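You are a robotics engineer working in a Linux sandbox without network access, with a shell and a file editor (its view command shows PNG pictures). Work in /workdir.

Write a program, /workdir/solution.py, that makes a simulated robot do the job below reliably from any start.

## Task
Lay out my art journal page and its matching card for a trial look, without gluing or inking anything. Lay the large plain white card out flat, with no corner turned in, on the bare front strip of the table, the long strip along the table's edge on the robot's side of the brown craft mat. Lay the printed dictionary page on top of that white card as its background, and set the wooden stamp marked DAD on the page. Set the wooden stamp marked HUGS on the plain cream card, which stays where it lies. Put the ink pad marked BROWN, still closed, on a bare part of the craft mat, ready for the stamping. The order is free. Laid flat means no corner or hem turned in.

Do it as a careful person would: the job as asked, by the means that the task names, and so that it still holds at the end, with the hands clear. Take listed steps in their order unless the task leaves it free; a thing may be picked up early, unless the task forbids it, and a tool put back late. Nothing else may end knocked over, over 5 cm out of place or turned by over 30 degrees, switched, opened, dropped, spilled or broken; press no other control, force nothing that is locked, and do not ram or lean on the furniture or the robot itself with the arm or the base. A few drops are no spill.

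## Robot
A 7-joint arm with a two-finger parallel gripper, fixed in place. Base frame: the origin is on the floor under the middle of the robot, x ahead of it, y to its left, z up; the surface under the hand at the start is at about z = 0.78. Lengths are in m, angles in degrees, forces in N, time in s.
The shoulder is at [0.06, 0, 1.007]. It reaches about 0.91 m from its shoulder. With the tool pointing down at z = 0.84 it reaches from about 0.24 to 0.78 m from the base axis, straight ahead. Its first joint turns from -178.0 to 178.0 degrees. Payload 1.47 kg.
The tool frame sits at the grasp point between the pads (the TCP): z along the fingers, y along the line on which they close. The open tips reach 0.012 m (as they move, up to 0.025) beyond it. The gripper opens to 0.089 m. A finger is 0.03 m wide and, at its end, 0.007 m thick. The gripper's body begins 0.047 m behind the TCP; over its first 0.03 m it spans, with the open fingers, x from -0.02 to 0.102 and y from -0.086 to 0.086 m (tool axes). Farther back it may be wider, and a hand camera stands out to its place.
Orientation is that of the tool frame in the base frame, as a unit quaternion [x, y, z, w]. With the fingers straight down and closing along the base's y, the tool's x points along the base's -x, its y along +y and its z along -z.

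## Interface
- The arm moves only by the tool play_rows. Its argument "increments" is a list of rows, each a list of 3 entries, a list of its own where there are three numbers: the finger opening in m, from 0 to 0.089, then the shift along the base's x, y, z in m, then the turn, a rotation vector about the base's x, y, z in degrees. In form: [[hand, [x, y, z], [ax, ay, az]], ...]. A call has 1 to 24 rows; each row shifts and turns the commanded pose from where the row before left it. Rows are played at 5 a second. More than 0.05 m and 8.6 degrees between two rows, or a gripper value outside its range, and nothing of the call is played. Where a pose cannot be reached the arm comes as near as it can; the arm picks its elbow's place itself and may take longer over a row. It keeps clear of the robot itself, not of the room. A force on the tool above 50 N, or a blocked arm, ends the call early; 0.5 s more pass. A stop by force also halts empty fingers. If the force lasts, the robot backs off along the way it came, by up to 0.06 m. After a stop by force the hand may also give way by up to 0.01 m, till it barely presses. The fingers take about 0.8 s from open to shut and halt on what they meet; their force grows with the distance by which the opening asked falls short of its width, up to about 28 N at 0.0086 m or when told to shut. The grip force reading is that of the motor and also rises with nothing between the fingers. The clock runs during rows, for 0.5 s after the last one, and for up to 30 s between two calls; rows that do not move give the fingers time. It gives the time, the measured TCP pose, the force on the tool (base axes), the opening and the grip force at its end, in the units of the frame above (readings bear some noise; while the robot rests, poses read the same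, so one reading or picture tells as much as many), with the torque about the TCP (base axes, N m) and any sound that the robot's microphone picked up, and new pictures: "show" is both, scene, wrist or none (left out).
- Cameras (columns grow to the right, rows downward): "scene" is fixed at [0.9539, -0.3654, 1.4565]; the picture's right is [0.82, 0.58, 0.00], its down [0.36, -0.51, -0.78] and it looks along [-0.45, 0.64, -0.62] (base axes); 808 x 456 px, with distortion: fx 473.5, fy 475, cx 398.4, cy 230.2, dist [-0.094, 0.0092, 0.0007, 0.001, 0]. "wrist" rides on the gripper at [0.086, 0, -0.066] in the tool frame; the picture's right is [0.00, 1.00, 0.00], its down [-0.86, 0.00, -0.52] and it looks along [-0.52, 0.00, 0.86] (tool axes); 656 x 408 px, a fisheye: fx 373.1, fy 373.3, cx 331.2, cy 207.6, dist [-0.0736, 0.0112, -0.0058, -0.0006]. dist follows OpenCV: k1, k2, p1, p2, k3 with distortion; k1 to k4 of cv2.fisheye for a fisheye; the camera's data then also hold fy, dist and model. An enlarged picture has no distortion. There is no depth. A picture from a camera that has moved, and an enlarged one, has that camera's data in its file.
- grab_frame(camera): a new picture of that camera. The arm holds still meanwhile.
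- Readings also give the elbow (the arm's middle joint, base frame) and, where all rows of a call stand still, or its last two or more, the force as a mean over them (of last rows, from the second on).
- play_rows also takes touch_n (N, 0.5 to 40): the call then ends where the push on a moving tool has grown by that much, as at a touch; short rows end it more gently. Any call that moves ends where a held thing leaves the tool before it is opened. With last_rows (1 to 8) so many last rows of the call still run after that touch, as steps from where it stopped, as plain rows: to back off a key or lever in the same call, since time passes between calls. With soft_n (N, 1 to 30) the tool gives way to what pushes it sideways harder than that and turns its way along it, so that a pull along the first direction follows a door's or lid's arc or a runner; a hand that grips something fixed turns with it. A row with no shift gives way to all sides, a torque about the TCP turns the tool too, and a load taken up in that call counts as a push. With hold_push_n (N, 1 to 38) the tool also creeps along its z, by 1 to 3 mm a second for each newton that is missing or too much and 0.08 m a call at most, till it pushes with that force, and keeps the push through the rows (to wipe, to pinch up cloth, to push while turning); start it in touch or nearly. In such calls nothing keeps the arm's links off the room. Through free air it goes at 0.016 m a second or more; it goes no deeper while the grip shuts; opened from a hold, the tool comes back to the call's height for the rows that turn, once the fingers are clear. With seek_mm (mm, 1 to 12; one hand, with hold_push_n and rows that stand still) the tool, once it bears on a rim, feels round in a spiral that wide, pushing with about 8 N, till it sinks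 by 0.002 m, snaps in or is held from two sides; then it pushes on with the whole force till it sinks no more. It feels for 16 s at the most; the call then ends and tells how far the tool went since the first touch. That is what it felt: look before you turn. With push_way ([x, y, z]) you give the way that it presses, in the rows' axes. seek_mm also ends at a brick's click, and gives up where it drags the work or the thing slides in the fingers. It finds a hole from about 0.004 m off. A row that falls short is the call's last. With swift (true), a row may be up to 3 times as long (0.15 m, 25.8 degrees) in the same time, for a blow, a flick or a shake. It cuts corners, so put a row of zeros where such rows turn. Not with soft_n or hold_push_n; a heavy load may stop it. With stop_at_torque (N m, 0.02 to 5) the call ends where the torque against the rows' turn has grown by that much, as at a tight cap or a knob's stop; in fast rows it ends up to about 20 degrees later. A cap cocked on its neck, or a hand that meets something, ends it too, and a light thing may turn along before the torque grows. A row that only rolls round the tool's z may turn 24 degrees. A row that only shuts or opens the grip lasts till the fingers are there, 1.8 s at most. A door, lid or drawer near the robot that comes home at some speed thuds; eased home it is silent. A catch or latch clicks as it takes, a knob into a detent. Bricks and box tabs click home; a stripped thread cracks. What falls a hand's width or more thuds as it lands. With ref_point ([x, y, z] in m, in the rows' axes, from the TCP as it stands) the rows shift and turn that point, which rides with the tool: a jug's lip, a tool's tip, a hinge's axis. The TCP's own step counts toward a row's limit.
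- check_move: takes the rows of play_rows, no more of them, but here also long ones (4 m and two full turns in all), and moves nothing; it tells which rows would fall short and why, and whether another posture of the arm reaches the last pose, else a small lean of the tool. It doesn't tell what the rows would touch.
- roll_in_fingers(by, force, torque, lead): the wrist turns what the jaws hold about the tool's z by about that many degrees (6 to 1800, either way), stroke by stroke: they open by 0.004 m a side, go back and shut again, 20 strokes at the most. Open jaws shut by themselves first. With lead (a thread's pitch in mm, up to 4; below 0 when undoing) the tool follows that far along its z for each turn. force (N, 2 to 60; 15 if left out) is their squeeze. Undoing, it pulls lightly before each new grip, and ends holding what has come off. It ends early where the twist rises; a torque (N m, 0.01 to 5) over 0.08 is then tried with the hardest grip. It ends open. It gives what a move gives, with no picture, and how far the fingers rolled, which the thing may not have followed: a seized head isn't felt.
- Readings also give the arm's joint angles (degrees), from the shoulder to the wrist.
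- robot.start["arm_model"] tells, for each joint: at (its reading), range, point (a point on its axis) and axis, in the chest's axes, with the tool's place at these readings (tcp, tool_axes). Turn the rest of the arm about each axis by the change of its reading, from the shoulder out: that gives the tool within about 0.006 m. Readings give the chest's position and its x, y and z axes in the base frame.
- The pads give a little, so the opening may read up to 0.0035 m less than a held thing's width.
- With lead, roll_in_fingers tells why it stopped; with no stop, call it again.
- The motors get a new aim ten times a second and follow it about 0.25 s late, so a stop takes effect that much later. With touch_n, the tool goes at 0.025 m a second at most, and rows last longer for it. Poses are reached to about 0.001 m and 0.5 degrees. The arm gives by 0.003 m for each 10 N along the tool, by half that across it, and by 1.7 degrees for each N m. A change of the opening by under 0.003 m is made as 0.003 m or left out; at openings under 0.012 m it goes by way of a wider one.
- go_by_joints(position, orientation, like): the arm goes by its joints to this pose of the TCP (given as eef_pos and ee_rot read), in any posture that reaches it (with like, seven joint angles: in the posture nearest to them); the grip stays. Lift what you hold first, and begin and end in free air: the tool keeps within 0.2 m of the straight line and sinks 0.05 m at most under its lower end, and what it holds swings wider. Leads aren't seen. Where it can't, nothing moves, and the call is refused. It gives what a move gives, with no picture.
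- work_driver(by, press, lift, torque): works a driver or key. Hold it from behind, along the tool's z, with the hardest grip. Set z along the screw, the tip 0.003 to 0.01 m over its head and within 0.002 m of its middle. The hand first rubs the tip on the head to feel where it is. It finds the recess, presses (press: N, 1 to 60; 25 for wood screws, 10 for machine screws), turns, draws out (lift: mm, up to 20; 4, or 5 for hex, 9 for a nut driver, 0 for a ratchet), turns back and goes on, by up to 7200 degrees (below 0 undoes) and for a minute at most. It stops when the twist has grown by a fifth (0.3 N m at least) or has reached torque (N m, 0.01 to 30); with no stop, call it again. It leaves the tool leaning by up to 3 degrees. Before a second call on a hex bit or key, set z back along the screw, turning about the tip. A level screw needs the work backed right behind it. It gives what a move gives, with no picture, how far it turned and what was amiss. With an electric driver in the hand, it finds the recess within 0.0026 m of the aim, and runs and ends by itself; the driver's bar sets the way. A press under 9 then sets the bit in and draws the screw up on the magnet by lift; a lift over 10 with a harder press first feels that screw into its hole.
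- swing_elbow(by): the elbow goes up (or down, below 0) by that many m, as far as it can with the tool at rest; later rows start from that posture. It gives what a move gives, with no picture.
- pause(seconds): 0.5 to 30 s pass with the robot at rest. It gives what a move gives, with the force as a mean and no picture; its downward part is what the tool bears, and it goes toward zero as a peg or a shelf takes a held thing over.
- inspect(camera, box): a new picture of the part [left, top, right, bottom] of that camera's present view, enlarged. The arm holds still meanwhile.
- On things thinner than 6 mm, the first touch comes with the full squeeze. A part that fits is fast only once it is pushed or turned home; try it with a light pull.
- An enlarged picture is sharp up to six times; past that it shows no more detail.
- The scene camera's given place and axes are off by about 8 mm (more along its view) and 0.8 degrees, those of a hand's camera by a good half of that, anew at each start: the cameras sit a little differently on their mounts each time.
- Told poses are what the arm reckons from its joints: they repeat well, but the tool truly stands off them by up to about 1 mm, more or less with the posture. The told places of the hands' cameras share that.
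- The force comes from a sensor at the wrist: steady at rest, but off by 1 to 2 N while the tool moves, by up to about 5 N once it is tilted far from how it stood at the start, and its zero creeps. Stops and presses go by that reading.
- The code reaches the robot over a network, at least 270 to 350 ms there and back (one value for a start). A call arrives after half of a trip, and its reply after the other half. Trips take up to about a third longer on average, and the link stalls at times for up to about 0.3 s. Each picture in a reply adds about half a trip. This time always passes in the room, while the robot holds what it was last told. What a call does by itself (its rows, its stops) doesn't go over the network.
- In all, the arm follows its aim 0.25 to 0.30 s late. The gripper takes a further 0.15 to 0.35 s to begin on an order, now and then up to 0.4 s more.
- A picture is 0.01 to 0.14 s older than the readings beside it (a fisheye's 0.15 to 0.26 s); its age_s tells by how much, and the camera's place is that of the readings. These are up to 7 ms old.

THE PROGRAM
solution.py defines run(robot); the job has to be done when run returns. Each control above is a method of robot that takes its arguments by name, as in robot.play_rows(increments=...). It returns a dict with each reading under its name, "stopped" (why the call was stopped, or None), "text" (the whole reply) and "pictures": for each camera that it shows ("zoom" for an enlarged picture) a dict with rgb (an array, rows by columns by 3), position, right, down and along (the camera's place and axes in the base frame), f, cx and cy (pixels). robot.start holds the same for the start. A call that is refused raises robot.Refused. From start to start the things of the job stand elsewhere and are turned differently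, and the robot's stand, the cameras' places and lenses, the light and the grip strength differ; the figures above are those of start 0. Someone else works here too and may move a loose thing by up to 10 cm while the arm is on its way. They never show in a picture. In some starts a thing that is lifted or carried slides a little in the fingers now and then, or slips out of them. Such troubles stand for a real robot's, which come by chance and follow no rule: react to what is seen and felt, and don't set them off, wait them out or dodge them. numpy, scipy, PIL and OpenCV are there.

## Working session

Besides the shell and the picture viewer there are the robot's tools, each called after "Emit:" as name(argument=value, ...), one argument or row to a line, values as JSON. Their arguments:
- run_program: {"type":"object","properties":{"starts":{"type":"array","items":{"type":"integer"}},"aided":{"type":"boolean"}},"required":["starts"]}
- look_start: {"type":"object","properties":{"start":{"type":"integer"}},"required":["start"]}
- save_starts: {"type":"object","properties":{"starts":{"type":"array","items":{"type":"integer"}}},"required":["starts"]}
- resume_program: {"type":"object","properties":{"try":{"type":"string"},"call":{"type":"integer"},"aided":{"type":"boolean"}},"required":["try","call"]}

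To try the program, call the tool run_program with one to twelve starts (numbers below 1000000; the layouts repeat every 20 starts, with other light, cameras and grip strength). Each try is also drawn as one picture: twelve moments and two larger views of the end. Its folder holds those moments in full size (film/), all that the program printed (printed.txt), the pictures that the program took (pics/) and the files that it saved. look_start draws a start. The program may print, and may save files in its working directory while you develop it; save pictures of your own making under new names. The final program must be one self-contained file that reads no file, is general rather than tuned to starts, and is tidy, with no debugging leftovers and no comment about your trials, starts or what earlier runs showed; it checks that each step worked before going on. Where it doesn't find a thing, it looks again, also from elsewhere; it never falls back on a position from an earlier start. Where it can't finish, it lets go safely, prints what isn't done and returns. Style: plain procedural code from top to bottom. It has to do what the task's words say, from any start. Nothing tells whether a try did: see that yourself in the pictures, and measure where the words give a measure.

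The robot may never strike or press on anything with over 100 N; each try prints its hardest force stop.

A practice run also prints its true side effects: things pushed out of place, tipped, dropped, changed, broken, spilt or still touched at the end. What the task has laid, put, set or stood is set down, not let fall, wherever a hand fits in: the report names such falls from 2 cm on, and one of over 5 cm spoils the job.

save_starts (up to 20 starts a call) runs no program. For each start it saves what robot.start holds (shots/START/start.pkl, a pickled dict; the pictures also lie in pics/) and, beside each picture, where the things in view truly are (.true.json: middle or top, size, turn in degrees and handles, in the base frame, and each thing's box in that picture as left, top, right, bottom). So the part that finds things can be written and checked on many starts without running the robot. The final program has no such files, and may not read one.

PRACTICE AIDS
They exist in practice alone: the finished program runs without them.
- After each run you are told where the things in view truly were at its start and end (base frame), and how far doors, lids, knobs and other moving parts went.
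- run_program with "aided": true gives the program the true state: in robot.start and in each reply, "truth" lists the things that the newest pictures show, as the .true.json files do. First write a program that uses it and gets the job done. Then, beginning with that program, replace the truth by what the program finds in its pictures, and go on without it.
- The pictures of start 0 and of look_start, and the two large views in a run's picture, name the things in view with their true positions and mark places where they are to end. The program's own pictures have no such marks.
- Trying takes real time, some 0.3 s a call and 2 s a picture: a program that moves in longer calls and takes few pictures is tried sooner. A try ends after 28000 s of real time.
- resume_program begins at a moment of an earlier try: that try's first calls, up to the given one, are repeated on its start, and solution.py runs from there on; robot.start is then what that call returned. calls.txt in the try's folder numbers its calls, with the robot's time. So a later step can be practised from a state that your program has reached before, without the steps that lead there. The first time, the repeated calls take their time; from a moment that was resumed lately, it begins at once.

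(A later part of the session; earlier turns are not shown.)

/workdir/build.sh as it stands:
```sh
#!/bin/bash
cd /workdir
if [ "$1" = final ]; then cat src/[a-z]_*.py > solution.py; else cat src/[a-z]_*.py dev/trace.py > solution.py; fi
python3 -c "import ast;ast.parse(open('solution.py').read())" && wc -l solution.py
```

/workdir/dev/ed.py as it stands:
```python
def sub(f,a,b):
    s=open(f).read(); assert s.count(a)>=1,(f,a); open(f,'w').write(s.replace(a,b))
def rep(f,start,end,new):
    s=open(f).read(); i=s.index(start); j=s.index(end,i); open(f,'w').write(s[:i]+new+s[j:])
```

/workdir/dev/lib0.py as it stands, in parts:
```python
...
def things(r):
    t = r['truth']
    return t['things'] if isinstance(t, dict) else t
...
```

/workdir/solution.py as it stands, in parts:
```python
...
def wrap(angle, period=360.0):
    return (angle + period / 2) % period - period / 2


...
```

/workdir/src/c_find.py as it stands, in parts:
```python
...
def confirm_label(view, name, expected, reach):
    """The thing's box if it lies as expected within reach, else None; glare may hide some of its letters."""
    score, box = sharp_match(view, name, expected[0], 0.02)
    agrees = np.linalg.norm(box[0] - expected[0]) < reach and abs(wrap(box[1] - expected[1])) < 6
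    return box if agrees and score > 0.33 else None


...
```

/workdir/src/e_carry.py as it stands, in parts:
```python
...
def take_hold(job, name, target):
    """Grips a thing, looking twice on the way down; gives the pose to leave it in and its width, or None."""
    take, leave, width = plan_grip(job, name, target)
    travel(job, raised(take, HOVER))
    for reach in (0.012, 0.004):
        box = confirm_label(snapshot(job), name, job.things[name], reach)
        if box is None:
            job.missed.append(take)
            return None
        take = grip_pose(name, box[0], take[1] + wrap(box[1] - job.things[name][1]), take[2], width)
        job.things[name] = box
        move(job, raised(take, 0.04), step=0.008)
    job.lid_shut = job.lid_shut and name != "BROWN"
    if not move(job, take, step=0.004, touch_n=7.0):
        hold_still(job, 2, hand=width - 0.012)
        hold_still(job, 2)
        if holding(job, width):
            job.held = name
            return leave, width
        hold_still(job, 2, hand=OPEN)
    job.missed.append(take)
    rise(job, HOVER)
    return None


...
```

View /workdir/v/m.png

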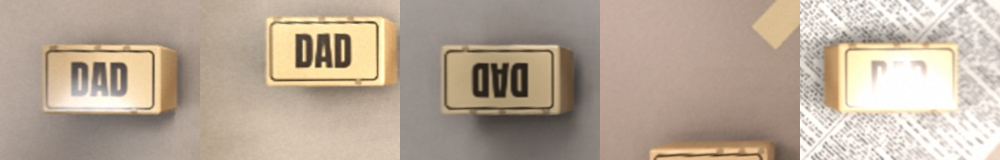

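```bash
cd /workdir && cat > /tmp/e4.py <<'EOF'
exec(open('dev/ed.py').read())
sub('src/c_find.py','abs(wrap(box[1] - expected[1])) < 6','abs(wrap(box[1] - expected[1], 180)) < 6')
sub('src/e_carry.py','take[1] + wrap(box[1] - job.things[name][1]), take[2]','take[1] + wrap(box[1] - job.things[name][1], 180), take[2]')
EOF
python3 /tmp/e4.py && ./build.sh final && awk 'length>120' solution.py; python3 - <<'EOF'
import ast,re
s=open('/workdir/solution.py').read(); t=ast.parse(s)
names=[n.name for n in t.body if isinstance(n,(ast.FunctionDef,ast.ClassDef))]+[x.id for n in t.body if isinstance(n,ast.Assign) for x in n.targets]
print('unused',[n for n in names if len(re.findall(r'\b'+n+r'\b',s))<2])
for f in [n for n in ast.walk(t) if isinstance(n,ast.FunctionDef)]:
    st={x.id for x in ast.walk(f) if isinstance(x,ast.Name) and isinstance(x.ctx,ast.Store)}|{a.arg for a in f.args.args}
    ld={x.id for x in ast.walk(f) if isinstance(x,ast.Name) and isinstance(x.ctx,ast.Load)}
    if st-ld-{'_'}: print(f.name,st-ld)
print('triple blank',[s[:m.start()].count('\n') for m in re.finditer(r'\n\n\n\n',s)], 'single blank before def',[s[:m.start()].count('\n') for m in re.finditer(r'[^\n]\n\ndef ',s)])
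print(re.findall(r'(?i).*\b(?:trial|start \d|debug|earlier run|open\().*',s))
EOF
tail -c 100 solution.py | cat -A | tail -2; rm -rf src_016; cp -r src src_016
```

```text
1267 solution.py
unused ['run']
triple blank [] single blank before def [53, 122, 253, 324, 391, 472, 521, 676, 783, 993, 1152]
['"""Lay out an art journal page and its matching card for a trial look.', '        print("The trial layout is done.")']
    if not left:$
        print("The trial layout is done.")$
```

Emit:
run_program(
  starts=[504,505,508,512,513,514,518,519,520,523,527,531],
)

```text
start 504: the program ran to its end; ended at 367 s after 192 calls; force stops 0; side effects: none; picture: runs/016_start504/film.png
truly, at the start (base frame, m): white journal card middle [0.404, 0.558, 0.781], its own corners [[0.282, 0.541, 0.781], [0.376, 0.438, 0.781], [0.526, 0.575, 0.781], [0.432, 0.678, 0.781]], 100% lying open; table front strip top [0.219, 0.29, 0.78], turned -45.0 degrees; dictionary page middle [0.499, 0.502, 0.781], its own corners [[0.376, 0.468, 0.781], [0.5, 0.375, 0.783], [0.62, 0.536, 0.783], [0.498, 0.628, 0.781]], 100% lying open; rubber stamp middle [0.116, 0.488, 0.793], turned -27.0 degrees; rubber stamp middle [0.567, 0.206, 0.793], turned -45.0 degrees; cream card panel middle [0.553, 0.467, 0.781], its own corners [[0.475, 0.407, 0.781], [0.581, 0.373, 0.781], [0.63, 0.528, 0.781], [0.524, 0.561, 0.781]], 100% lying open; ink pad middle [0.361, 0.124, 0.788], turned 171.0 degrees; craft mat top [0.438, 0.552, 0.78], turned -45.0 degrees; brown ink pad lid middle [0.361, 0.124, 0.798], turned to -0.0 degrees (shut 0.0, open 105.0)
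truly, at the end (base frame, m): white journal card middle [0.231, 0.319, 0.78], its own corners [[0.207, 0.44, 0.78], [0.11, 0.34, 0.781], [0.255, 0.198, 0.78], [0.353, 0.298, 0.78]], 100% lying open; table front strip top [0.219, 0.29, 0.78], turned -45.0 degrees; dictionary page middle [0.222, 0.311, 0.781], its own corners [[0.204, 0.436, 0.781], [0.096, 0.325, 0.783], [0.24, 0.186, 0.783], [0.348, 0.295, 0.781]], 100% lying open; rubber stamp middle [0.226, 0.315, 0.793], turned -43.0 degrees; rubber stamp middle [0.552, 0.467, 0.794], turned -46.0 degrees; cream card panel middle [0.553, 0.467, 0.781], its own corners [[0.476, 0.406, 0.781], [0.583, 0.374, 0.781], [0.629, 0.529, 0.781], [0.523, 0.561, 0.781]], 100% lying open; ink pad middle [0.381, 0.509, 0.789], turned -153.0 degrees; craft mat top [0.438, 0.552, 0.78], turned -45.0 degrees; brown ink pad lid middle [0.381, 0.509, 0.798], turned to -0.0 degrees (shut 0.0, open 105.0); marker middle [0.589, 0.348, 0.787], turned -28.0 degrees; marker cap middle [0.617, 0.401, 0.787], turned -28.0 degrees; burnisher middle [0.186, 0.688, 0.783], turned 42.0 degrees; glue stick cap middle [0.325, 0.827, 0.863], turned -45.0 degrees; glue stick middle [0.325, 0.827, 0.823], turned -45.0 degrees
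truly, parts that move: brown ink pad lid turns from 0 (shut) to 105 (open) degrees: -0 at the start, -0 to 0.1 on the way, -0 at the end; screw handle turns from 0 (shut) to 360 (open) degrees: 0 at the start, 0 to 0 on the way, 0 at the end; press crank turns from 0 (shut) to 360 (open) degrees: -0 at the start, -0 to -0 on the way, -0 at the end; blue ink pad lid turns from 0 (shut) to 105 (open) degrees: -0 at the start, -0 to -0 on the way, -0 at the end; press platen slides from 0 (shut) to 41 (open) mm: 0 at the start, 0 to 0 on the way, 0 at the end; embossing folder turns from 0 (shut) to 97 (open) degrees: -0 at the start, -0 to -0 on the way, -0 at the end; press carriage slides from 0 (shut) to 265 (open) mm: -0 at the start, -0 to -0 on the way, -0 at the end
The trial layout is done.

start 505: the program ran to its end; ended at 322 s after 171 calls; force stops 0; side effects: none; picture: runs/016_start505/film.png
truly, at the start (base frame, m): white journal card middle [0.439, 0.594, 0.781], its own corners [[0.317, 0.577, 0.781], [0.412, 0.474, 0.781], [0.561, 0.611, 0.781], [0.467, 0.714, 0.781]], 100% lying open; table front strip top [0.254, 0.325, 0.78], turned -45.0 degrees; dictionary page middle [0.534, 0.537, 0.781], its own corners [[0.412, 0.504, 0.781], [0.535, 0.41, 0.783], [0.655, 0.571, 0.783], [0.533, 0.664, 0.781]], 100% lying open; rubber stamp middle [0.094, 0.514, 0.793], turned 166.0 degrees; rubber stamp middle [0.767, 0.278, 0.793], turned 25.0 degrees; cream card panel middle [0.588, 0.503, 0.781], its own corners [[0.51, 0.442, 0.781], [0.616, 0.409, 0.781], [0.665, 0.563, 0.781], [0.559, 0.597, 0.781]], 100% lying open; ink pad middle [0.497, 0.032, 0.788], turned -143.0 degrees; craft mat top [0.474, 0.587, 0.78],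 turned -45.0 degrees; brown ink pad lid middle [0.497, 0.032, 0.798], turned to -0.0 degrees (shut 0.0, open 105.0)
truly, at the end (base frame, m): white journal card middle [0.259, 0.342, 0.78], its own corners [[0.232, 0.463, 0.78], [0.137, 0.361, 0.781], [0.285, 0.222, 0.78], [0.381, 0.324, 0.78]], 100% lying open; table front strip top [0.254, 0.325, 0.78], turned -45.0 degrees; dictionary page middle [0.253, 0.337, 0.781], its own corners [[0.235, 0.463, 0.781], [0.127, 0.352, 0.783], [0.271, 0.213, 0.783], [0.379, 0.322, 0.781]], 100% lying open; rubber stamp middle [0.254, 0.34, 0.793], turned 135.0 degrees; rubber stamp middle [0.588, 0.504, 0.794], turned 44.0 degrees; cream card panel middle [0.587, 0.503, 0.781], its own corners [[0.51, 0.442, 0.781], [0.616, 0.409, 0.781], [0.664, 0.563, 0.781], [0.558, 0.596, 0.781]], 100% lying open; ink pad middle [0.417, 0.544, 0.789], turned -78.0 degrees; craft mat top [0.474, 0.587, 0.78], turned -45.0 degrees; brown ink pad lid middle [0.417, 0.544, 0.798], turned to -0.0 degrees (shut 0.0, open 105.0); marker middle [0.625, 0.383, 0.787], turned -28.0 degrees; marker cap middle [0.652, 0.436, 0.787], turned -28.0 degrees; burnisher middle [0.221, 0.723, 0.783], turned 42.0 degrees; glue stick cap middle [0.36, 0.863, 0.863], turned -45.0 degrees; glue stick middle [0.36, 0.863, 0.823], turned -45.0 degrees
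truly, parts that move: brown ink pad lid turns from 0 (shut) to 105 (open) degrees: -0 at the start, -0 to -0 on the way, -0 at the end; screw handle turns from 0 (shut) to 360 (open) degrees: 0 at the start, 0 to 0 on the way, 0 at the end; press crank turns from 0 (shut) to 360 (open) degrees: -0 at the start, -0 to -0 on the way, -0 at the end; blue ink pad lid turns from 0 (shut) to 105 (open) degrees: -0 at the start, -0 to -0 on the way, -0 at the end; press platen slides from 0 (shut) to 41 (open) mm: 0 at the start, 0 to 0 on the way, 0 at the end; embossing folder turns from 0 (shut) to 97 (open) degrees: -0 at the start, -0 to -0 on the way, -0 at the end; press carriage slides from 0 (shut) to 265 (open) mm: -0 at the start, -0 to -0 on the way, -0 at the end
The trial layout is done.

start 508: the program ran to its end; ended at 348 s after 187 calls; force stops 0; side effects: none; picture: runs/016_start508/film.png
truly, at the start (base frame, m): white journal card middle [0.475, 0.559, 0.781], its own corners [[0.353, 0.541, 0.781], [0.447, 0.438, 0.781], [0.597, 0.576, 0.781], [0.502, 0.679, 0.781]], 100% lying open; table front strip top [0.29, 0.29, 0.78], turned -45.0 degrees; dictionary page middle [0.569, 0.502, 0.781], its own corners [[0.447, 0.469, 0.781], [0.571, 0.375, 0.783], [0.691, 0.536, 0.783], [0.569, 0.629, 0.781]], 100% lying open; rubber stamp middle [0.034, 0.498, 0.793], turned 43.0 degrees; rubber stamp middle [0.744, 0.281, 0.793], turned -60.0 degrees; cream card panel middle [0.623, 0.468, 0.781], its own corners [[0.546, 0.407, 0.781], [0.652, 0.374, 0.781], [0.701, 0.528, 0.781], [0.595, 0.562, 0.781]], 100% lying open; ink pad middle [0.411, 0.243, 0.788], turned -2.0 degrees; craft mat top [0.509, 0.552, 0.78], turned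 -45.0 degrees; brown ink pad lid middle [0.411, 0.243, 0.798], turned to -0.0 degrees (shut 0.0, open 105.0); marker middle [0.66, 0.348, 0.787], turned -28.0 degrees
truly, at the end (base frame, m): white journal card middle [0.295, 0.302, 0.78], its own corners [[0.271, 0.423, 0.78], [0.173, 0.323, 0.781], [0.319, 0.182, 0.78], [0.416, 0.282, 0.78]], 100% lying open; table front strip top [0.29, 0.29, 0.78], turned -45.0 degrees; dictionary page middle [0.287, 0.291, 0.781], its own corners [[0.275, 0.417, 0.781], [0.161, 0.311, 0.783], [0.3, 0.165, 0.783], [0.412, 0.27, 0.781]], 100% lying open; rubber stamp middle [0.29, 0.297, 0.793], turned 7.0 degrees; rubber stamp middle [0.622, 0.47, 0.794], turned -35.0 degrees; cream card panel middle [0.623, 0.468, 0.781], its own corners [[0.546, 0.407, 0.781], [0.652, 0.374, 0.781], [0.701, 0.528, 0.781], [0.595, 0.562, 0.781]], 100% lying open; ink pad middle [0.454, 0.511, 0.789], turned 23.0 degrees; craft mat top [0.509, 0.552, 0.78], turned -45.0 degrees; brown ink pad lid middle [0.454, 0.511, 0.798], turned to -0.0 degrees (shut 0.0, open 105.0)
truly, parts that move: brown ink pad lid turns from 0 (shut) to 105 (open) degrees: -0 at the start, -0 to 0.2 on the way, -0 at the end; screw handle turns from 0 (shut) to 360 (open) degrees: 0 at the start, 0 to 0 on the way, 0 at the end; press crank turns from 0 (shut) to 360 (open) degrees: -0 at the start, -0 to -0 on the way, -0 at the end; blue ink pad lid turns from 0 (shut) to 105 (open) degrees: -0 at the start, -0 to -0 on the way, -0 at the end; press platen slides from 0 (shut) to 41 (open) mm: 0 at the start, 0 to 0 on the way, 0 at the end; embossing folder turns from 0 (shut) to 97 (open) degrees: -0 at the start, -0 to -0 on the way, -0 at the end; press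 carriage slides from 0 (shut) to 265 (open) mm: -0 at the start, -0 to -0 on the way, -0 at the end
The trial layout is done.

start 512: the program ran to its end; ended at 350 s after 177 calls; force stops 0; side effects: none; picture: runs/016_start512/film.png
truly, at the start (base frame, m): white journal card middle [0.475, 0.559, 0.781], its own corners [[0.353, 0.541, 0.781], [0.447, 0.438, 0.781], [0.597, 0.576, 0.781], [0.502, 0.679, 0.781]], 100% lying open; table front strip top [0.29, 0.29, 0.78], turned -45.0 degrees; dictionary page middle [0.569, 0.502, 0.781], its own corners [[0.447, 0.469, 0.781], [0.571, 0.375, 0.783], [0.691, 0.536, 0.783], [0.569, 0.629, 0.781]], 100% lying open; rubber stamp middle [0.198, 0.506, 0.793], turned 137.0 degrees; rubber stamp middle [0.794, 0.079, 0.793], turned -162.0 degrees; cream card panel middle [0.623, 0.468, 0.781], its own corners [[0.546, 0.407, 0.781], [0.652, 0.374, 0.781], [0.701, 0.528, 0.781], [0.595, 0.562, 0.781]], 100% lying open; ink pad middle [0.511, -0.046, 0.788], turned -102.0 degrees; craft mat top [0.509, 0.552, 0.78], turned -45.0 degrees; burnisher middle [0.256, 0.688, 0.783], turned 42.0 degrees
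truly, at the end (base frame, m): white journal card middle [0.295, 0.304, 0.78], its own corners [[0.266, 0.423, 0.78], [0.173, 0.319, 0.781], [0.324, 0.184, 0.78], [0.418, 0.288, 0.78]], 100% lying open; table front strip top [0.29, 0.29, 0.78], turned -45.0 degrees; dictionary page middle [0.292, 0.299, 0.781], its own corners [[0.271, 0.424, 0.781], [0.165, 0.311, 0.783], [0.313, 0.175, 0.783], [0.418, 0.287, 0.781]], 100% lying open; rubber stamp middle [0.293, 0.3, 0.793], turned 112.0 degrees; rubber stamp middle [0.626, 0.468, 0.794], turned -125.0 degrees; cream card panel middle [0.624, 0.468, 0.781], its own corners [[0.547, 0.408, 0.781], [0.653, 0.375, 0.781], [0.701, 0.529, 0.781], [0.596, 0.562, 0.781]], 100% lying open; ink pad middle [0.453, 0.508, 0.789], turned -38.0 degrees; craft mat top [0.509, 0.552, 0.78], turned -45.0 degrees; brown ink pad lid middle [0.453, 0.508, 0.798], turned to -0.0 degrees (shut 0.0, open 105.0)
truly, parts that move: screw handle turns from 0 (shut) to 360 (open) degrees: 0 at the start, 0 to 0 on the way, 0 at the end; brown ink pad lid turns from 0 (shut) to 105 (open) degrees: -0 at the start, -0 to -0 on the way, -0 at the end; press crank turns from 0 (shut) to 360 (open) degrees: -0 at the start, -0 to -0 on the way, -0 at the end; blue ink pad lid turns from 0 (shut) to 105 (open) degrees: -0 at the start, -0 to -0 on the way, -0 at the end; press platen slides from 0 (shut) to 41 (open) mm: 0 at the start, 0 to 0 on the way, 0 at the end; embossing folder turns from 0 (shut) to 97 (open) degrees: -0 at the start, -0 to -0 on the way, -0 at the end; press carriage slides from 0 (shut) to 265 (open) mm: -0 at the start, -0 to -0 on the way, -0 at the end
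The trial layout is done.

start 513: the program ran to its end; ended at 353 s after 194 calls; force stops 0; side effects: none; picture: runs/016_start513/film.png
truly, at the start (base frame, m): white journal card middle [0.475, 0.559, 0.781], its own corners [[0.353, 0.541, 0.781], [0.447, 0.438, 0.781], [0.597, 0.576, 0.781], [0.502, 0.679, 0.781]], 100% lying open; table front strip top [0.29, 0.29, 0.78], turned -45.0 degrees; dictionary page middle [0.569, 0.502, 0.781], its own corners [[0.447, 0.469, 0.781], [0.571, 0.375, 0.783], [0.691, 0.536, 0.783], [0.569, 0.629, 0.781]], 100% lying open; rubber stamp middle [0.232, 0.417, 0.793], turned -108.0 degrees; rubber stamp middle [0.699, 0.262, 0.793], turned 121.0 degrees; cream card panel middle [0.623, 0.468, 0.781], its own corners [[0.546, 0.407, 0.781], [0.652, 0.374, 0.781], [0.701, 0.528, 0.781], [0.595, 0.562, 0.781]], 100% lying open; ink pad middle [0.579, -0.138, 0.788], turned 135.0 degrees; craft mat top [0.509, 0.552, 0.78], turned -45.0 degrees; marker middle [0.66, 0.348, 0.787], turned -28.0 degrees; marker cap middle [0.688, 0.401, 0.787], turned -28.0 degrees
truly, at the end (base frame, m): white journal card middle [0.295, 0.305, 0.78], its own corners [[0.271, 0.426, 0.78], [0.174, 0.326, 0.781], [0.319, 0.184, 0.78], [0.416, 0.284, 0.78]], 100% lying open; table front strip top [0.29, 0.29, 0.78], turned -45.0 degrees; dictionary page middle [0.29, 0.3, 0.781], its own corners [[0.272, 0.425, 0.781], [0.163, 0.314, 0.783], [0.309, 0.175, 0.783], [0.416, 0.285, 0.781]], 100% lying open; rubber stamp middle [0.291, 0.299, 0.793], turned -127.0 degrees; rubber stamp middle [0.624, 0.468, 0.794], turned -155.0 degrees; cream card panel middle [0.624, 0.468, 0.781], its own corners [[0.547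, 0.407, 0.781], [0.653, 0.374, 0.781], [0.701, 0.529, 0.781], [0.595, 0.562, 0.781]], 100% lying open; ink pad middle [0.454, 0.512, 0.789], turned -158.0 degrees; craft mat top [0.509, 0.552, 0.78], turned -45.0 degrees; brown ink pad lid middle [0.454, 0.512, 0.798], turned to -0.0 degrees (shut 0.0, open 105.0); marker middle [0.66, 0.348, 0.787], turned -28.0 degrees; marker cap middle [0.688, 0.401, 0.787], turned -28.0 degrees; burnisher middle [0.256, 0.688, 0.783], turned 42.0 degrees; glue stick cap middle [0.396, 0.827, 0.863], turned -45.0 degrees; glue stick middle [0.396, 0.827, 0.823], turned -45.0 degrees
truly, parts that move: screw handle turns from 0 (shut) to 360 (open) degrees: 0 at the start, 0 to 0 on the way, 0 at the end; brown ink pad lid turns from 0 (shut) to 105 (open) degrees: -0 at the start, -0 to -0 on the way, -0 at the end; press crank turns from 0 (shut) to 360 (open) degrees: -0 at the start, -0 to -0 on the way, -0 at the end; blue ink pad lid turns from 0 (shut) to 105 (open) degrees: -0 at the start, -0 to -0 on the way, -0 at the end; embossing folder turns from 0 (shut) to 97 (open) degrees: -0 at the start, -0 to -0 on the way, -0 at the end; press carriage slides from 0 (shut) to 265 (open) mm: -0 at the start, -0 to -0 on the way, -0 at the end
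The trial layout is done.

start 514: the program ran to its end; ended at 305 s after 166 calls; force stops 0; side effects: none; picture: runs/016_start514/film.png
truly, at the start (base frame, m): white journal card middle [0.475, 0.488, 0.781], its own corners [[0.353, 0.471, 0.781], [0.447, 0.368, 0.781], [0.597, 0.505, 0.781], [0.502, 0.608, 0.781]], 100% lying open; table front strip top [0.29, 0.219, 0.78], turned -45.0 degrees; dictionary page middle [0.569, 0.431, 0.781], its own corners [[0.447, 0.398, 0.781], [0.571, 0.304, 0.783], [0.691, 0.465, 0.783], [0.569, 0.558, 0.781]], 100% lying open; rubber stamp middle [0.112, 0.456, 0.793], turned 122.0 degrees; rubber stamp middle [0.593, 0.123, 0.793], turned 19.0 degrees; cream card panel middle [0.623, 0.397, 0.781], its own corners [[0.546, 0.336, 0.781], [0.652, 0.303, 0.781], [0.701, 0.457, 0.781], [0.595, 0.491, 0.781]], 100% lying open; ink pad middle [0.645, -0.185, 0.788], turned 98.0 degrees; craft mat top [0.509, 0.481, 0.78], turned -45.0 degrees; marker middle [0.66, 0.277, 0.787], turned -28.0 degrees; marker cap middle [0.688, 0.33, 0.787], turned -28.0 degrees; burnisher middle [0.256, 0.617, 0.783], turned 42.0 degrees
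truly, at the end (base frame, m): white journal card middle [0.295, 0.236, 0.78], its own corners [[0.271, 0.357, 0.78], [0.174, 0.257, 0.781], [0.319, 0.115, 0.78], [0.417, 0.215, 0.78]], 100% lying open; table front strip top [0.29, 0.219, 0.78], turned -45.0 degrees; dictionary page middle [0.288, 0.227, 0.781], its own corners [[0.269, 0.353, 0.781], [0.161, 0.241, 0.783], [0.307, 0.103, 0.783], [0.414, 0.213, 0.781]], 100% lying open; rubber stamp middle [0.285, 0.228, 0.793], turned 90.0 degrees; rubber stamp middle [0.624, 0.399, 0.794], turned 35.0 degrees; cream card panel middle [0.623, 0.397, 0.781], its own corners [[0.546, 0.337, 0.781], [0.652, 0.303, 0.781], [0.701, 0.457, 0.781], [0.595, 0.491, 0.781]], 100% lying open; ink pad middle [0.454, 0.44, 0.789], turned 168.0 degrees; craft mat top [0.509, 0.481, 0.78], turned -45.0 degrees; brown ink pad lid middle [0.454, 0.44, 0.798], turned to -0.0 degrees (shut 0.0, open 105.0); marker middle [0.66, 0.277, 0.787], turned -28.0 degrees; burnisher middle [0.256, 0.617, 0.783], turned 42.0 degrees; marker cap middle [0.688, 0.33, 0.787], turned -28.0 degrees; glue stick cap middle [0.396, 0.757, 0.863], turned -45.0 degrees; glue stick middle [0.396, 0.757, 0.823], turned -45.0 degrees
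truly, parts that move: screw handle turns from 0 (shut) to 360 (open) degrees: 0 at the start, 0 to 0 on the way, 0 at the end; brown ink pad lid turns from 0 (shut) to 105 (open) degrees: -0 at the start, -0 to 2.2 on the way, -0 at the end; press crank turns from 0 (shut) to 360 (open) degrees: -0 at the start, -0 to -0 on the way, -0 at the end; blue ink pad lid turns from 0 (shut) to 105 (open) degrees: -0 at the start, -0 to -0 on the way, -0 at the end; press platen slides from 0 (shut) to 41 (open) mm: 0 at the start, 0 to 0 on the way, 0 at the end; embossing folder turns from 0 (shut) to 97 (open) degrees: -0 at the start, -0 to -0 on the way, -0 at the end; press carriage slides from 0 (shut) to 265 (open) mm: -0 at the start, -0 to -0 on the way, -0 at the end
The trial layout is done.

start 518: the program ran to its end; ended at 320 s after 173 calls; force stops 0; side effects: none; picture: runs/016_start518/film.png
truly, at the start (base frame, m): white journal card middle [0.439, 0.523, 0.781], its own corners [[0.317, 0.506, 0.781], [0.412, 0.403, 0.781], [0.561, 0.54, 0.781], [0.467, 0.643, 0.781]], 100% lying open; table front strip top [0.254, 0.255, 0.78], turned -45.0 degrees; dictionary page middle [0.534, 0.467, 0.781], its own corners [[0.412, 0.433, 0.781], [0.535, 0.339, 0.783], [0.655, 0.501, 0.783], [0.533, 0.593, 0.781]], 100% lying open; rubber stamp middle [0.133, 0.513, 0.793], turned -27.0 degrees; rubber stamp middle [0.617, 0.18, 0.793], turned -23.0 degrees; cream card panel middle [0.588, 0.432, 0.781], its own corners [[0.51, 0.372, 0.781], [0.616, 0.338, 0.781], [0.665, 0.493, 0.781], [0.559, 0.526, 0.781]], 100% lying open; ink pad middle [0.595, -0.177, 0.788], turned -151.0 degrees; craft mat top [0.474, 0.516, 0.78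], turned -45.0 degrees; brown ink pad lid middle [0.595, -0.177, 0.798], turned to -0.0 degrees (shut 0.0, open 105.0)
truly, at the end (base frame, m): white journal card middle [0.26, 0.266, 0.78], its own corners [[0.236, 0.387, 0.78], [0.139, 0.287, 0.781], [0.284, 0.145, 0.78], [0.381, 0.245, 0.78]], 100% lying open; table front strip top [0.254, 0.255, 0.78], turned -45.0 degrees; dictionary page middle [0.255, 0.262, 0.781], its own corners [[0.237, 0.387, 0.781], [0.128, 0.276, 0.783], [0.273, 0.137, 0.783], [0.38, 0.247, 0.781]], 100% lying open; rubber stamp middle [0.256, 0.264, 0.793], turned -52.0 degrees; rubber stamp middle [0.589, 0.431, 0.794], turned -6.0 degrees; cream card panel middle [0.587, 0.432, 0.781], its own corners [[0.51, 0.371, 0.781], [0.615, 0.338, 0.781], [0.664, 0.492, 0.781], [0.558, 0.526, 0.781]], 100% lying open; ink pad middle [0.418, 0.475, 0.789], turned -83.0 degrees; craft mat top [0.474, 0.516, 0.78], turned -45.0 degrees; brown ink pad lid middle [0.418, 0.475, 0.798], turned to -0.0 degrees (shut 0.0, open 105.0)
truly, parts that move: brown ink pad lid turns from 0 (shut) to 105 (open) degrees: -0 at the start, -0 to -0 on the way, -0 at the end; screw handle turns from 0 (shut) to 360 (open) degrees: 0 at the start, 0 to 0 on the way, 0 at the end; press crank turns from 0 (shut) to 360 (open) degrees: -0 at the start, -0 to -0 on the way, -0 at the end; blue ink pad lid turns from 0 (shut) to 105 (open) degrees: -0 at the start, -0 to -0 on the way, -0 at the end; press platen slides from 0 (shut) to 41 (open) mm: 0 at the start, 0 to 0 on the way, 0 at the end; embossing folder turns from 0 (shut) to 97 (open) degrees: -0 at the start, -0 to -0 on the way, -0 at the end; press carriage slides from 0 (shut) to 265 (open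) mm: -0 at the start, -0 to -0 on the way, -0 at the end
The trial layout is done.

start 519: the program ran to its end; ended at 315 s after 167 calls; force stops 0; side effects: none; picture: runs/016_start519/film.png
truly, at the start (base frame, m): white journal card middle [0.475, 0.559, 0.781], its own corners [[0.353, 0.541, 0.781], [0.447, 0.438, 0.781], [0.597, 0.576, 0.781], [0.502, 0.679, 0.781]], 100% lying open; table front strip top [0.29, 0.29, 0.78], turned -45.0 degrees; dictionary page middle [0.569, 0.502, 0.781], its own corners [[0.447, 0.469, 0.781], [0.571, 0.375, 0.783], [0.691, 0.536, 0.783], [0.569, 0.629, 0.781]], 100% lying open; rubber stamp middle [0.08, 0.351, 0.793], turned -141.0 degrees; rubber stamp middle [0.665, 0.22, 0.793], turned 44.0 degrees; cream card panel middle [0.623, 0.468, 0.781], its own corners [[0.546, 0.407, 0.781], [0.652, 0.374, 0.781], [0.701, 0.528, 0.781], [0.595, 0.562, 0.781]], 100% lying open; ink pad middle [0.528, 0.002, 0.788], turned -141.0 degrees; craft mat top [0.509, 0.552, 0.78], turned -45.0 degrees; brown ink pad lid middle [0.528, 0.002, 0.798], turned to -0.0 degrees (shut 0.0, open 105.0)
truly, at the end (base frame, m): white journal card middle [0.296, 0.303, 0.78], its own corners [[0.272, 0.424, 0.78], [0.175, 0.324, 0.781], [0.321, 0.182, 0.78], [0.418, 0.282, 0.78]], 100% lying open; table front strip top [0.29, 0.29, 0.78], turned -45.0 degrees; dictionary page middle [0.291, 0.296, 0.781], its own corners [[0.274, 0.422, 0.781], [0.164, 0.312, 0.783], [0.308, 0.171, 0.783], [0.416, 0.28, 0.781]], 100% lying open; rubber stamp middle [0.293, 0.298, 0.793], turned -173.0 degrees; rubber stamp middle [0.623, 0.469, 0.794], turned 54.0 degrees; cream card panel middle [0.623, 0.467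, 0.781], its own corners [[0.546, 0.407, 0.781], [0.652, 0.373, 0.781], [0.701, 0.528, 0.781], [0.595, 0.561, 0.781]], 100% lying open; ink pad middle [0.451, 0.511, 0.789], turned -83.0 degrees; craft mat top [0.509, 0.552, 0.78], turned -45.0 degrees; brown ink pad lid middle [0.451, 0.511, 0.798], turned to -0.0 degrees (shut 0.0, open 105.0); marker middle [0.66, 0.348, 0.787], turned -28.0 degrees; burnisher middle [0.256, 0.688, 0.783], turned 42.0 degrees; marker cap middle [0.688, 0.401, 0.787], turned -28.0 degrees; glue stick cap middle [0.396, 0.827, 0.863], turned -45.0 degrees; glue stick middle [0.396, 0.827, 0.823], turned -45.0 degrees
truly, parts that move: brown ink pad lid turns from 0 (shut) to 105 (open) degrees: -0 at the start, -0 to -0 on the way, -0 at the end; screw handle turns from 0 (shut) to 360 (open) degrees: 0 at the start, 0 to 0 on the way, 0 at the end; press crank turns from 0 (shut) to 360 (open) degrees: -0 at the start, -0 to -0 on the way, -0 at the end; blue ink pad lid turns from 0 (shut) to 105 (open) degrees: -0 at the start, -0 to -0 on the way, -0 at the end
The trial layout is done.

start 520: the program ran to its end; ended at 298 s after 162 calls; force stops 0; side effects: none; picture: runs/016_start520/film.png
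truly, at the start (base frame, m): white journal card middle [0.545, 0.559, 0.781], its own corners [[0.423, 0.541, 0.781], [0.518, 0.438, 0.781], [0.667, 0.576, 0.781], [0.573, 0.679, 0.781]], 100% lying open; table front strip top [0.361, 0.29, 0.78], turned -45.0 degrees; dictionary page middle [0.64, 0.502, 0.781], its own corners [[0.518, 0.469, 0.781], [0.641, 0.375, 0.783], [0.761, 0.536, 0.783], [0.639, 0.629, 0.781]], 100% lying open; rubber stamp middle [0.304, 0.487, 0.793], turned 47.0 degrees; rubber stamp middle [0.8, 0.036, 0.793], turned 18.0 degrees; cream card panel middle [0.694, 0.468, 0.781], its own corners [[0.616, 0.407, 0.781], [0.722, 0.374, 0.781], [0.771, 0.528, 0.781], [0.665, 0.562, 0.781]], 100% lying open; ink pad middle [0.56, 0.098, 0.788], turned -27.0 degrees; craft mat top [0.58, 0.552, 0.78], turned -45.0 degrees; brown ink pad lid middle [0.56, 0.098, 0.798], turned to -0.0 degrees (shut 0.0, open 105.0)
truly, at the end (base frame, m): white journal card middle [0.368, 0.305, 0.78], its own corners [[0.344, 0.426, 0.78], [0.246, 0.326, 0.781], [0.392, 0.184, 0.78], [0.489, 0.285, 0.78]], 100% lying open; table front strip top [0.361, 0.29, 0.78], turned -45.0 degrees; dictionary page middle [0.364, 0.299, 0.781], its own corners [[0.346, 0.424, 0.781], [0.237, 0.313, 0.783], [0.382, 0.174, 0.783], [0.49, 0.284, 0.781]], 100% lying open; rubber stamp middle [0.366, 0.3, 0.793], turned 29.0 degrees; rubber stamp middle [0.695, 0.468, 0.794], turned 51.0 degrees; cream card panel middle [0.694, 0.468, 0.781], its own corners [[0.617, 0.407, 0.781], [0.723, 0.374, 0.781], [0.771, 0.528, 0.781], [0.666, 0.562, 0.781]], 100% lying open; ink pad middle [0.524, 0.508, 0.789], turned 2.0 degrees; craft mat top [0.58, 0.552, 0.78], turned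 -45.0 degrees; brown ink pad lid middle [0.524, 0.508, 0.798], turned to -0.0 degrees (shut 0.0, open 105.0); marker middle [0.731, 0.348, 0.787], turned -28.0 degrees; burnisher middle [0.327, 0.688, 0.783], turned 42.0 degrees; marker cap middle [0.758, 0.401, 0.787], turned -28.0 degrees; glue stick cap middle [0.466, 0.828, 0.863], turned -45.0 degrees; glue stick middle [0.466, 0.828, 0.823], turned -45.0 degrees
truly, parts that move: brown ink pad lid turns from 0 (shut) to 105 (open) degrees: -0 at the start, -0 to -0 on the way, -0 at the end; screw handle turns from 0 (shut) to 360 (open) degrees: 0 at the start, 0 to 0 on the way, 0 at the end; press crank turns from 0 (shut) to 360 (open) degrees: -0 at the start, -0 to -0 on the way, -0 at the end; blue ink pad lid turns from 0 (shut) to 105 (open) degrees: -0 at the start, -0 to -0 on the way, -0 at the end; press platen slides from 0 (shut) to 41 (open) mm: 0 at the start, 0 to 0 on the way, 0 at the end; embossing folder turns from 0 (shut) to 97 (open) degrees: -0 at the start, -0 to -0 on the way, -0 at the end; press carriage slides from 0 (shut) to 265 (open) mm: -0 at the start, -0 to -0 on the way, -0 at the end
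The trial layout is done.

start 523: the program ran to its end; ended at 370 s after 201 calls; force stops 0; side effects: none; picture: runs/016_start523/film.png
truly, at the start (base frame, m): white journal card middle [0.545, 0.559, 0.781], its own corners [[0.423, 0.541, 0.781], [0.518, 0.438, 0.781], [0.667, 0.576, 0.781], [0.573, 0.679, 0.781]], 100% lying open; table front strip top [0.361, 0.29, 0.78], turned -45.0 degrees; dictionary page middle [0.64, 0.502, 0.781], its own corners [[0.518, 0.469, 0.781], [0.641, 0.375, 0.783], [0.761, 0.536, 0.783], [0.639, 0.629, 0.781]], 100% lying open; rubber stamp middle [0.029, 0.61, 0.793], turned -65.0 degrees; rubber stamp middle [0.795, 0.282, 0.793], turned 170.0 degrees; cream card panel middle [0.694, 0.468, 0.781], its own corners [[0.616, 0.407, 0.781], [0.722, 0.374, 0.781], [0.771, 0.528, 0.781], [0.665, 0.562, 0.781]], 100% lying open; ink pad middle [0.462, 0.131, 0.788], turned -117.0 degrees; craft mat top [0.58, 0.552, 0.78], turned -45.0 degrees; brown ink pad lid middle [0.462, 0.131, 0.798], turned to -0.0 degrees (shut 0.0, open 105.0)
truly, at the end (base frame, m): white journal card middle [0.368, 0.306, 0.78], its own corners [[0.344, 0.426, 0.78], [0.246, 0.326, 0.781], [0.392, 0.185, 0.78], [0.489, 0.285, 0.78]], 100% lying open; table front strip top [0.361, 0.29, 0.78], turned -45.0 degrees; dictionary page middle [0.363, 0.301, 0.781], its own corners [[0.344, 0.427, 0.781], [0.236, 0.315, 0.783], [0.382, 0.177, 0.783], [0.489, 0.287, 0.781]], 100% lying open; rubber stamp middle [0.365, 0.303, 0.793], turned -105.0 degrees; rubber stamp middle [0.695, 0.468, 0.794], turned -173.0 degrees; cream card panel middle [0.695, 0.465, 0.781], its own corners [[0.617, 0.406, 0.781], [0.722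, 0.37, 0.781], [0.774, 0.523, 0.781], [0.669, 0.559, 0.781]], 100% lying open; ink pad middle [0.51, 0.525, 0.789], turned -86.0 degrees; craft mat top [0.58, 0.552, 0.78], turned -45.0 degrees; brown ink pad lid middle [0.51, 0.525, 0.798], turned to -0.0 degrees (shut 0.0, open 105.0); burnisher middle [0.327, 0.688, 0.783], turned 42.0 degrees; marker middle [0.731, 0.348, 0.787], turned -28.0 degrees; glue stick cap middle [0.466, 0.828, 0.863], turned -45.0 degrees; marker cap middle [0.758, 0.401, 0.787], turned -28.0 degrees; glue stick middle [0.466, 0.828, 0.823], turned -45.0 degrees
truly, parts that move: brown ink pad lid turns from 0 (shut) to 105 (open) degrees: -0 at the start, -0 to -0 on the way, -0 at the end; screw handle turns from 0 (shut) to 360 (open) degrees: 0 at the start, 0 to 0 on the way, 0 at the end; press crank turns from 0 (shut) to 360 (open) degrees: -0 at the start, -0 to -0 on the way, -0 at the end; blue ink pad lid turns from 0 (shut) to 105 (open) degrees: -0 at the start, -0 to -0 on the way, -0 at the end; embossing folder turns from 0 (shut) to 97 (open) degrees: -0 at the start, -0 to -0 on the way, -0 at the end; press carriage slides from 0 (shut) to 265 (open) mm: -0 at the start, -0 to -0 on the way, -0 at the end
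The trial layout is done.

start 527: the program ran to its end; ended at 335 s after 182 calls; force stops 0; side effects: none; picture: runs/016_start527/film.png
truly, at the start (base frame, m): white journal card middle [0.681, 0.109, 0.781], its own corners [[0.582, 0.183, 0.781], [0.576, 0.044, 0.781], [0.779, 0.035, 0.781], [0.785, 0.174, 0.781]], 100% lying open; table front strip top [0.36, 0.05, 0.78], turned -90.0 degrees; dictionary page middle [0.707, 0.002, 0.781], its own corners [[0.597, 0.065, 0.781], [0.618, -0.089, 0.783], [0.817, -0.06, 0.783], [0.797, 0.092, 0.781]], 100% lying open; rubber stamp middle [0.281, 0.453, 0.793], turned 84.0 degrees; rubber stamp middle [0.614, -0.378, 0.793], turned -172.0 degrees; cream card panel middle [0.721, -0.06, 0.781], its own corners [[0.624, -0.048, 0.781], [0.675, -0.147, 0.781], [0.819, -0.072, 0.781], [0.768, 0.026, 0.781]], 100% lying open; ink pad middle [0.382, -0.367, 0.788], turned 95.0 degrees; craft mat top [0.7, 0.08, 0.78], turned -90.0 degrees; brown ink pad lid middle [0.382, -0.367, 0.798], turned to -0.0 degrees (shut 0.0, open 105.0); marker middle [0.663, -0.171, 0.787], turned -73.0 degrees; marker cap middle [0.72, -0.153, 0.787], turned -73.0 degrees
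truly, at the end (base frame, m): white journal card middle [0.373, 0.059, 0.78], its own corners [[0.441, 0.161, 0.78], [0.301, 0.159, 0.781], [0.304, -0.044, 0.78], [0.444, -0.042, 0.78]], 100% lying open; table front strip top [0.36, 0.05, 0.78], turned -90.0 degrees; dictionary page middle [0.366, 0.058, 0.781], its own corners [[0.441, 0.16, 0.781], [0.286, 0.158, 0.783], [0.291, -0.043, 0.783], [0.444, -0.041, 0.781]], 100% lying open; rubber stamp middle [0.367, 0.06, 0.793], turned 26.0 degrees; rubber stamp middle [0.722, -0.06, 0.794], turned -140.0 degrees; cream card panel middle [0.722, -0.06, 0.781], its own corners [[0.624, -0.049, 0.781], [0.676, -0.147, 0.781], [0.819, -0.072, 0.781], [0.767, 0.027, 0.781]], 100% lying open; ink pad middle [0.632, 0.088, 0.789], turned 159.0 degrees; craft mat top [0.7, 0.08, 0.78], turned -90.0 degrees; brown ink pad lid middle [0.632, 0.088, 0.798], turned to -0.0 degrees (shut 0.0, open 105.0)
truly, parts that move: brown ink pad lid turns from 0 (shut) to 105 (open) degrees: -0 at the start, -0 to -0 on the way, -0 at the end; screw handle turns from 0 (shut) to 360 (open) degrees: 0 at the start, 0 to 0 on the way, 0 at the end; press crank turns from 0 (shut) to 360 (open) degrees: -0 at the start, -0 to -0 on the way, -0 at the end; blue ink pad lid turns from 0 (shut) to 105 (open) degrees: -0 at the start, -0 to -0 on the way, -0 at the end; press platen slides from 0 (shut) to 41 (open) mm: 0 at the start, 0 to 0 on the way, 0 at the end; embossing folder turns from 0 (shut) to 97 (open) degrees: -0 at the start, -0 to -0 on the way, -0 at the end; press carriage slides from 0 (shut) to 265 (open) mm: -0 at the start, -0 to -0 on the way, -0 at the end
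The trial layout is done.

start 531: the program ran to its end; ended at 316 s after 159 calls; force stops 0; side effects: none; picture: runs/016_start531/film.png
truly, at the start (base frame, m): white journal card middle [0.475, 0.559, 0.781], its own corners [[0.353, 0.541, 0.781], [0.447, 0.438, 0.781], [0.597, 0.576, 0.781], [0.502, 0.679, 0.781]], 100% lying open; table front strip top [0.29, 0.29, 0.78], turned -45.0 degrees; dictionary page middle [0.569, 0.502, 0.781], its own corners [[0.447, 0.469, 0.781], [0.571, 0.375, 0.783], [0.691, 0.536, 0.783], [0.569, 0.629, 0.781]], 100% lying open; rubber stamp middle [0.154, 0.543, 0.793], turned -68.0 degrees; rubber stamp middle [0.686, 0.218, 0.793], turned 86.0 degrees; cream card panel middle [0.623, 0.468, 0.781], its own corners [[0.546, 0.407, 0.781], [0.652, 0.374, 0.781], [0.701, 0.528, 0.781], [0.595, 0.562, 0.781]], 100% lying open; ink pad middle [0.643, -0.081, 0.788], turned 93.0 degrees; craft mat top [0.509, 0.552, 0.78], turned -45.0 degrees; brown ink pad lid middle [0.643, -0.081, 0.798], turned to -0.0 degrees (shut 0.0, open 105.0)
truly, at the end (base frame, m): white journal card middle [0.296, 0.304, 0.78], its own corners [[0.273, 0.425, 0.78], [0.175, 0.325, 0.781], [0.319, 0.183, 0.78], [0.417, 0.282, 0.78]], 100% lying open; table front strip top [0.29, 0.29, 0.78], turned -45.0 degrees; dictionary page middle [0.288, 0.295, 0.781], its own corners [[0.27, 0.421, 0.781], [0.162, 0.31, 0.783], [0.307, 0.171, 0.783], [0.414, 0.28, 0.781]], 100% lying open; rubber stamp middle [0.293, 0.3, 0.793], turned -98.0 degrees; rubber stamp middle [0.624, 0.467, 0.794], turned 55.0 degrees; cream card panel middle [0.624, 0.468, 0.781], its own corners [[0.546, 0.408, 0.781], [0.652, 0.374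, 0.781], [0.702, 0.528, 0.781], [0.596, 0.562, 0.781]], 100% lying open; ink pad middle [0.454, 0.509, 0.789], turned 157.0 degrees; craft mat top [0.509, 0.552, 0.78], turned -45.0 degrees; brown ink pad lid middle [0.454, 0.509, 0.798], turned to -0.0 degrees (shut 0.0, open 105.0); marker middle [0.66, 0.348, 0.787], turned -28.0 degrees; marker cap middle [0.688, 0.401, 0.787], turned -28.0 degrees; burnisher middle [0.256, 0.688, 0.783], turned 42.0 degrees; glue stick cap middle [0.396, 0.827, 0.863], turned -45.0 degrees; glue stick middle [0.396, 0.827, 0.823], turned -45.0 degrees
truly, parts that move: brown ink pad lid turns from 0 (shut) to 105 (open) degrees: -0 at the start, -0 to -0 on the way, -0 at the end; screw handle turns from 0 (shut) to 360 (open) degrees: 0 at the start, 0 to 0 on the way, 0 at the end; press crank turns from 0 (shut) to 360 (open) degrees: -0 at the start, -0 to -0 on the way, -0 at the end; blue ink pad lid turns from 0 (shut) to 105 (open) degrees: -0 at the start, -0 to -0 on the way, -0 at the end; press platen slides from 0 (shut) to 41 (open) mm: 0 at the start, 0 to 0 on the way, 0 at the end; embossing folder turns from 0 (shut) to 97 (open) degrees: -0 at the start, -0 to -0 on the way, -0 at the end; press carriage slides from 0 (shut) to 265 (open) mm: -0 at the start, -0 to -0 on the way, -0 at the end; press roller turns from 0 (shut) to 360 (open) degrees: -0 at the start, -0 to -0 on the way, -0 at the end
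The trial layout is done.
```

```bash
cd /workdir; ls runs/016_start504 runs/016_start504/film | head -30; head -3 runs/016_start504/calls.txt | cut -c1-200; grep -c "left the tool" runs/016_start*/calls.txt runs/015_start400/calls.txt; python3 - <<'EOF'
import cv2,glob,numpy as np
ims=[]
for d in sorted(glob.glob('/workdir/runs/016_start*')):
    f=sorted(glob.glob(d+'/film/*'))[-1]; i=cv2.imread(f); h,w=i.shape[:2]
    i=cv2.resize(i,(404,228),interpolation=cv2.INTER_AREA); cv2.putText(i,d[-3:],(4,20),0,0.7,(0,255,255),2); ims.append(i)
print(f)
cv2.imwrite('/workdir/v/ends.png',np.vstack([np.hstack(ims[i:i+3]) for i in range(0,12,3)]))
EOF
```

```text
runs/016_start504:
calls.txt
film
film.png
pics
printed.txt
solution.py

runs/016_start504/film:
00_0s.png
01_22s.png
02_44s.png
03_61s.png
04_91s.png
05_111s.png
06_139s.png
07_173s.png
08_215s.png
09_256s.png
10_320s.png
11_367s.png
1 4.2 s go_by_joints
2 4.6 s grab_frame
3 8.2 s play_rows
runs/016_start504/calls.txt:0
runs/016_start505/calls.txt:0
runs/016_start508/calls.txt:0
runs/016_start512/calls.txt:0
runs/016_start513/calls.txt:0
runs/016_start514/calls.txt:0
runs/016_start518/calls.txt:0
runs/016_start519/calls.txt:0
runs/016_start520/calls.txt:0
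runs/016_start523/calls.txt:0
runs/016_start527/calls.txt:0
runs/016_start531/calls.txt:0
runs/015_start400/calls.txt:0
/workdir/runs/016_start531/film/11_316s.png
```

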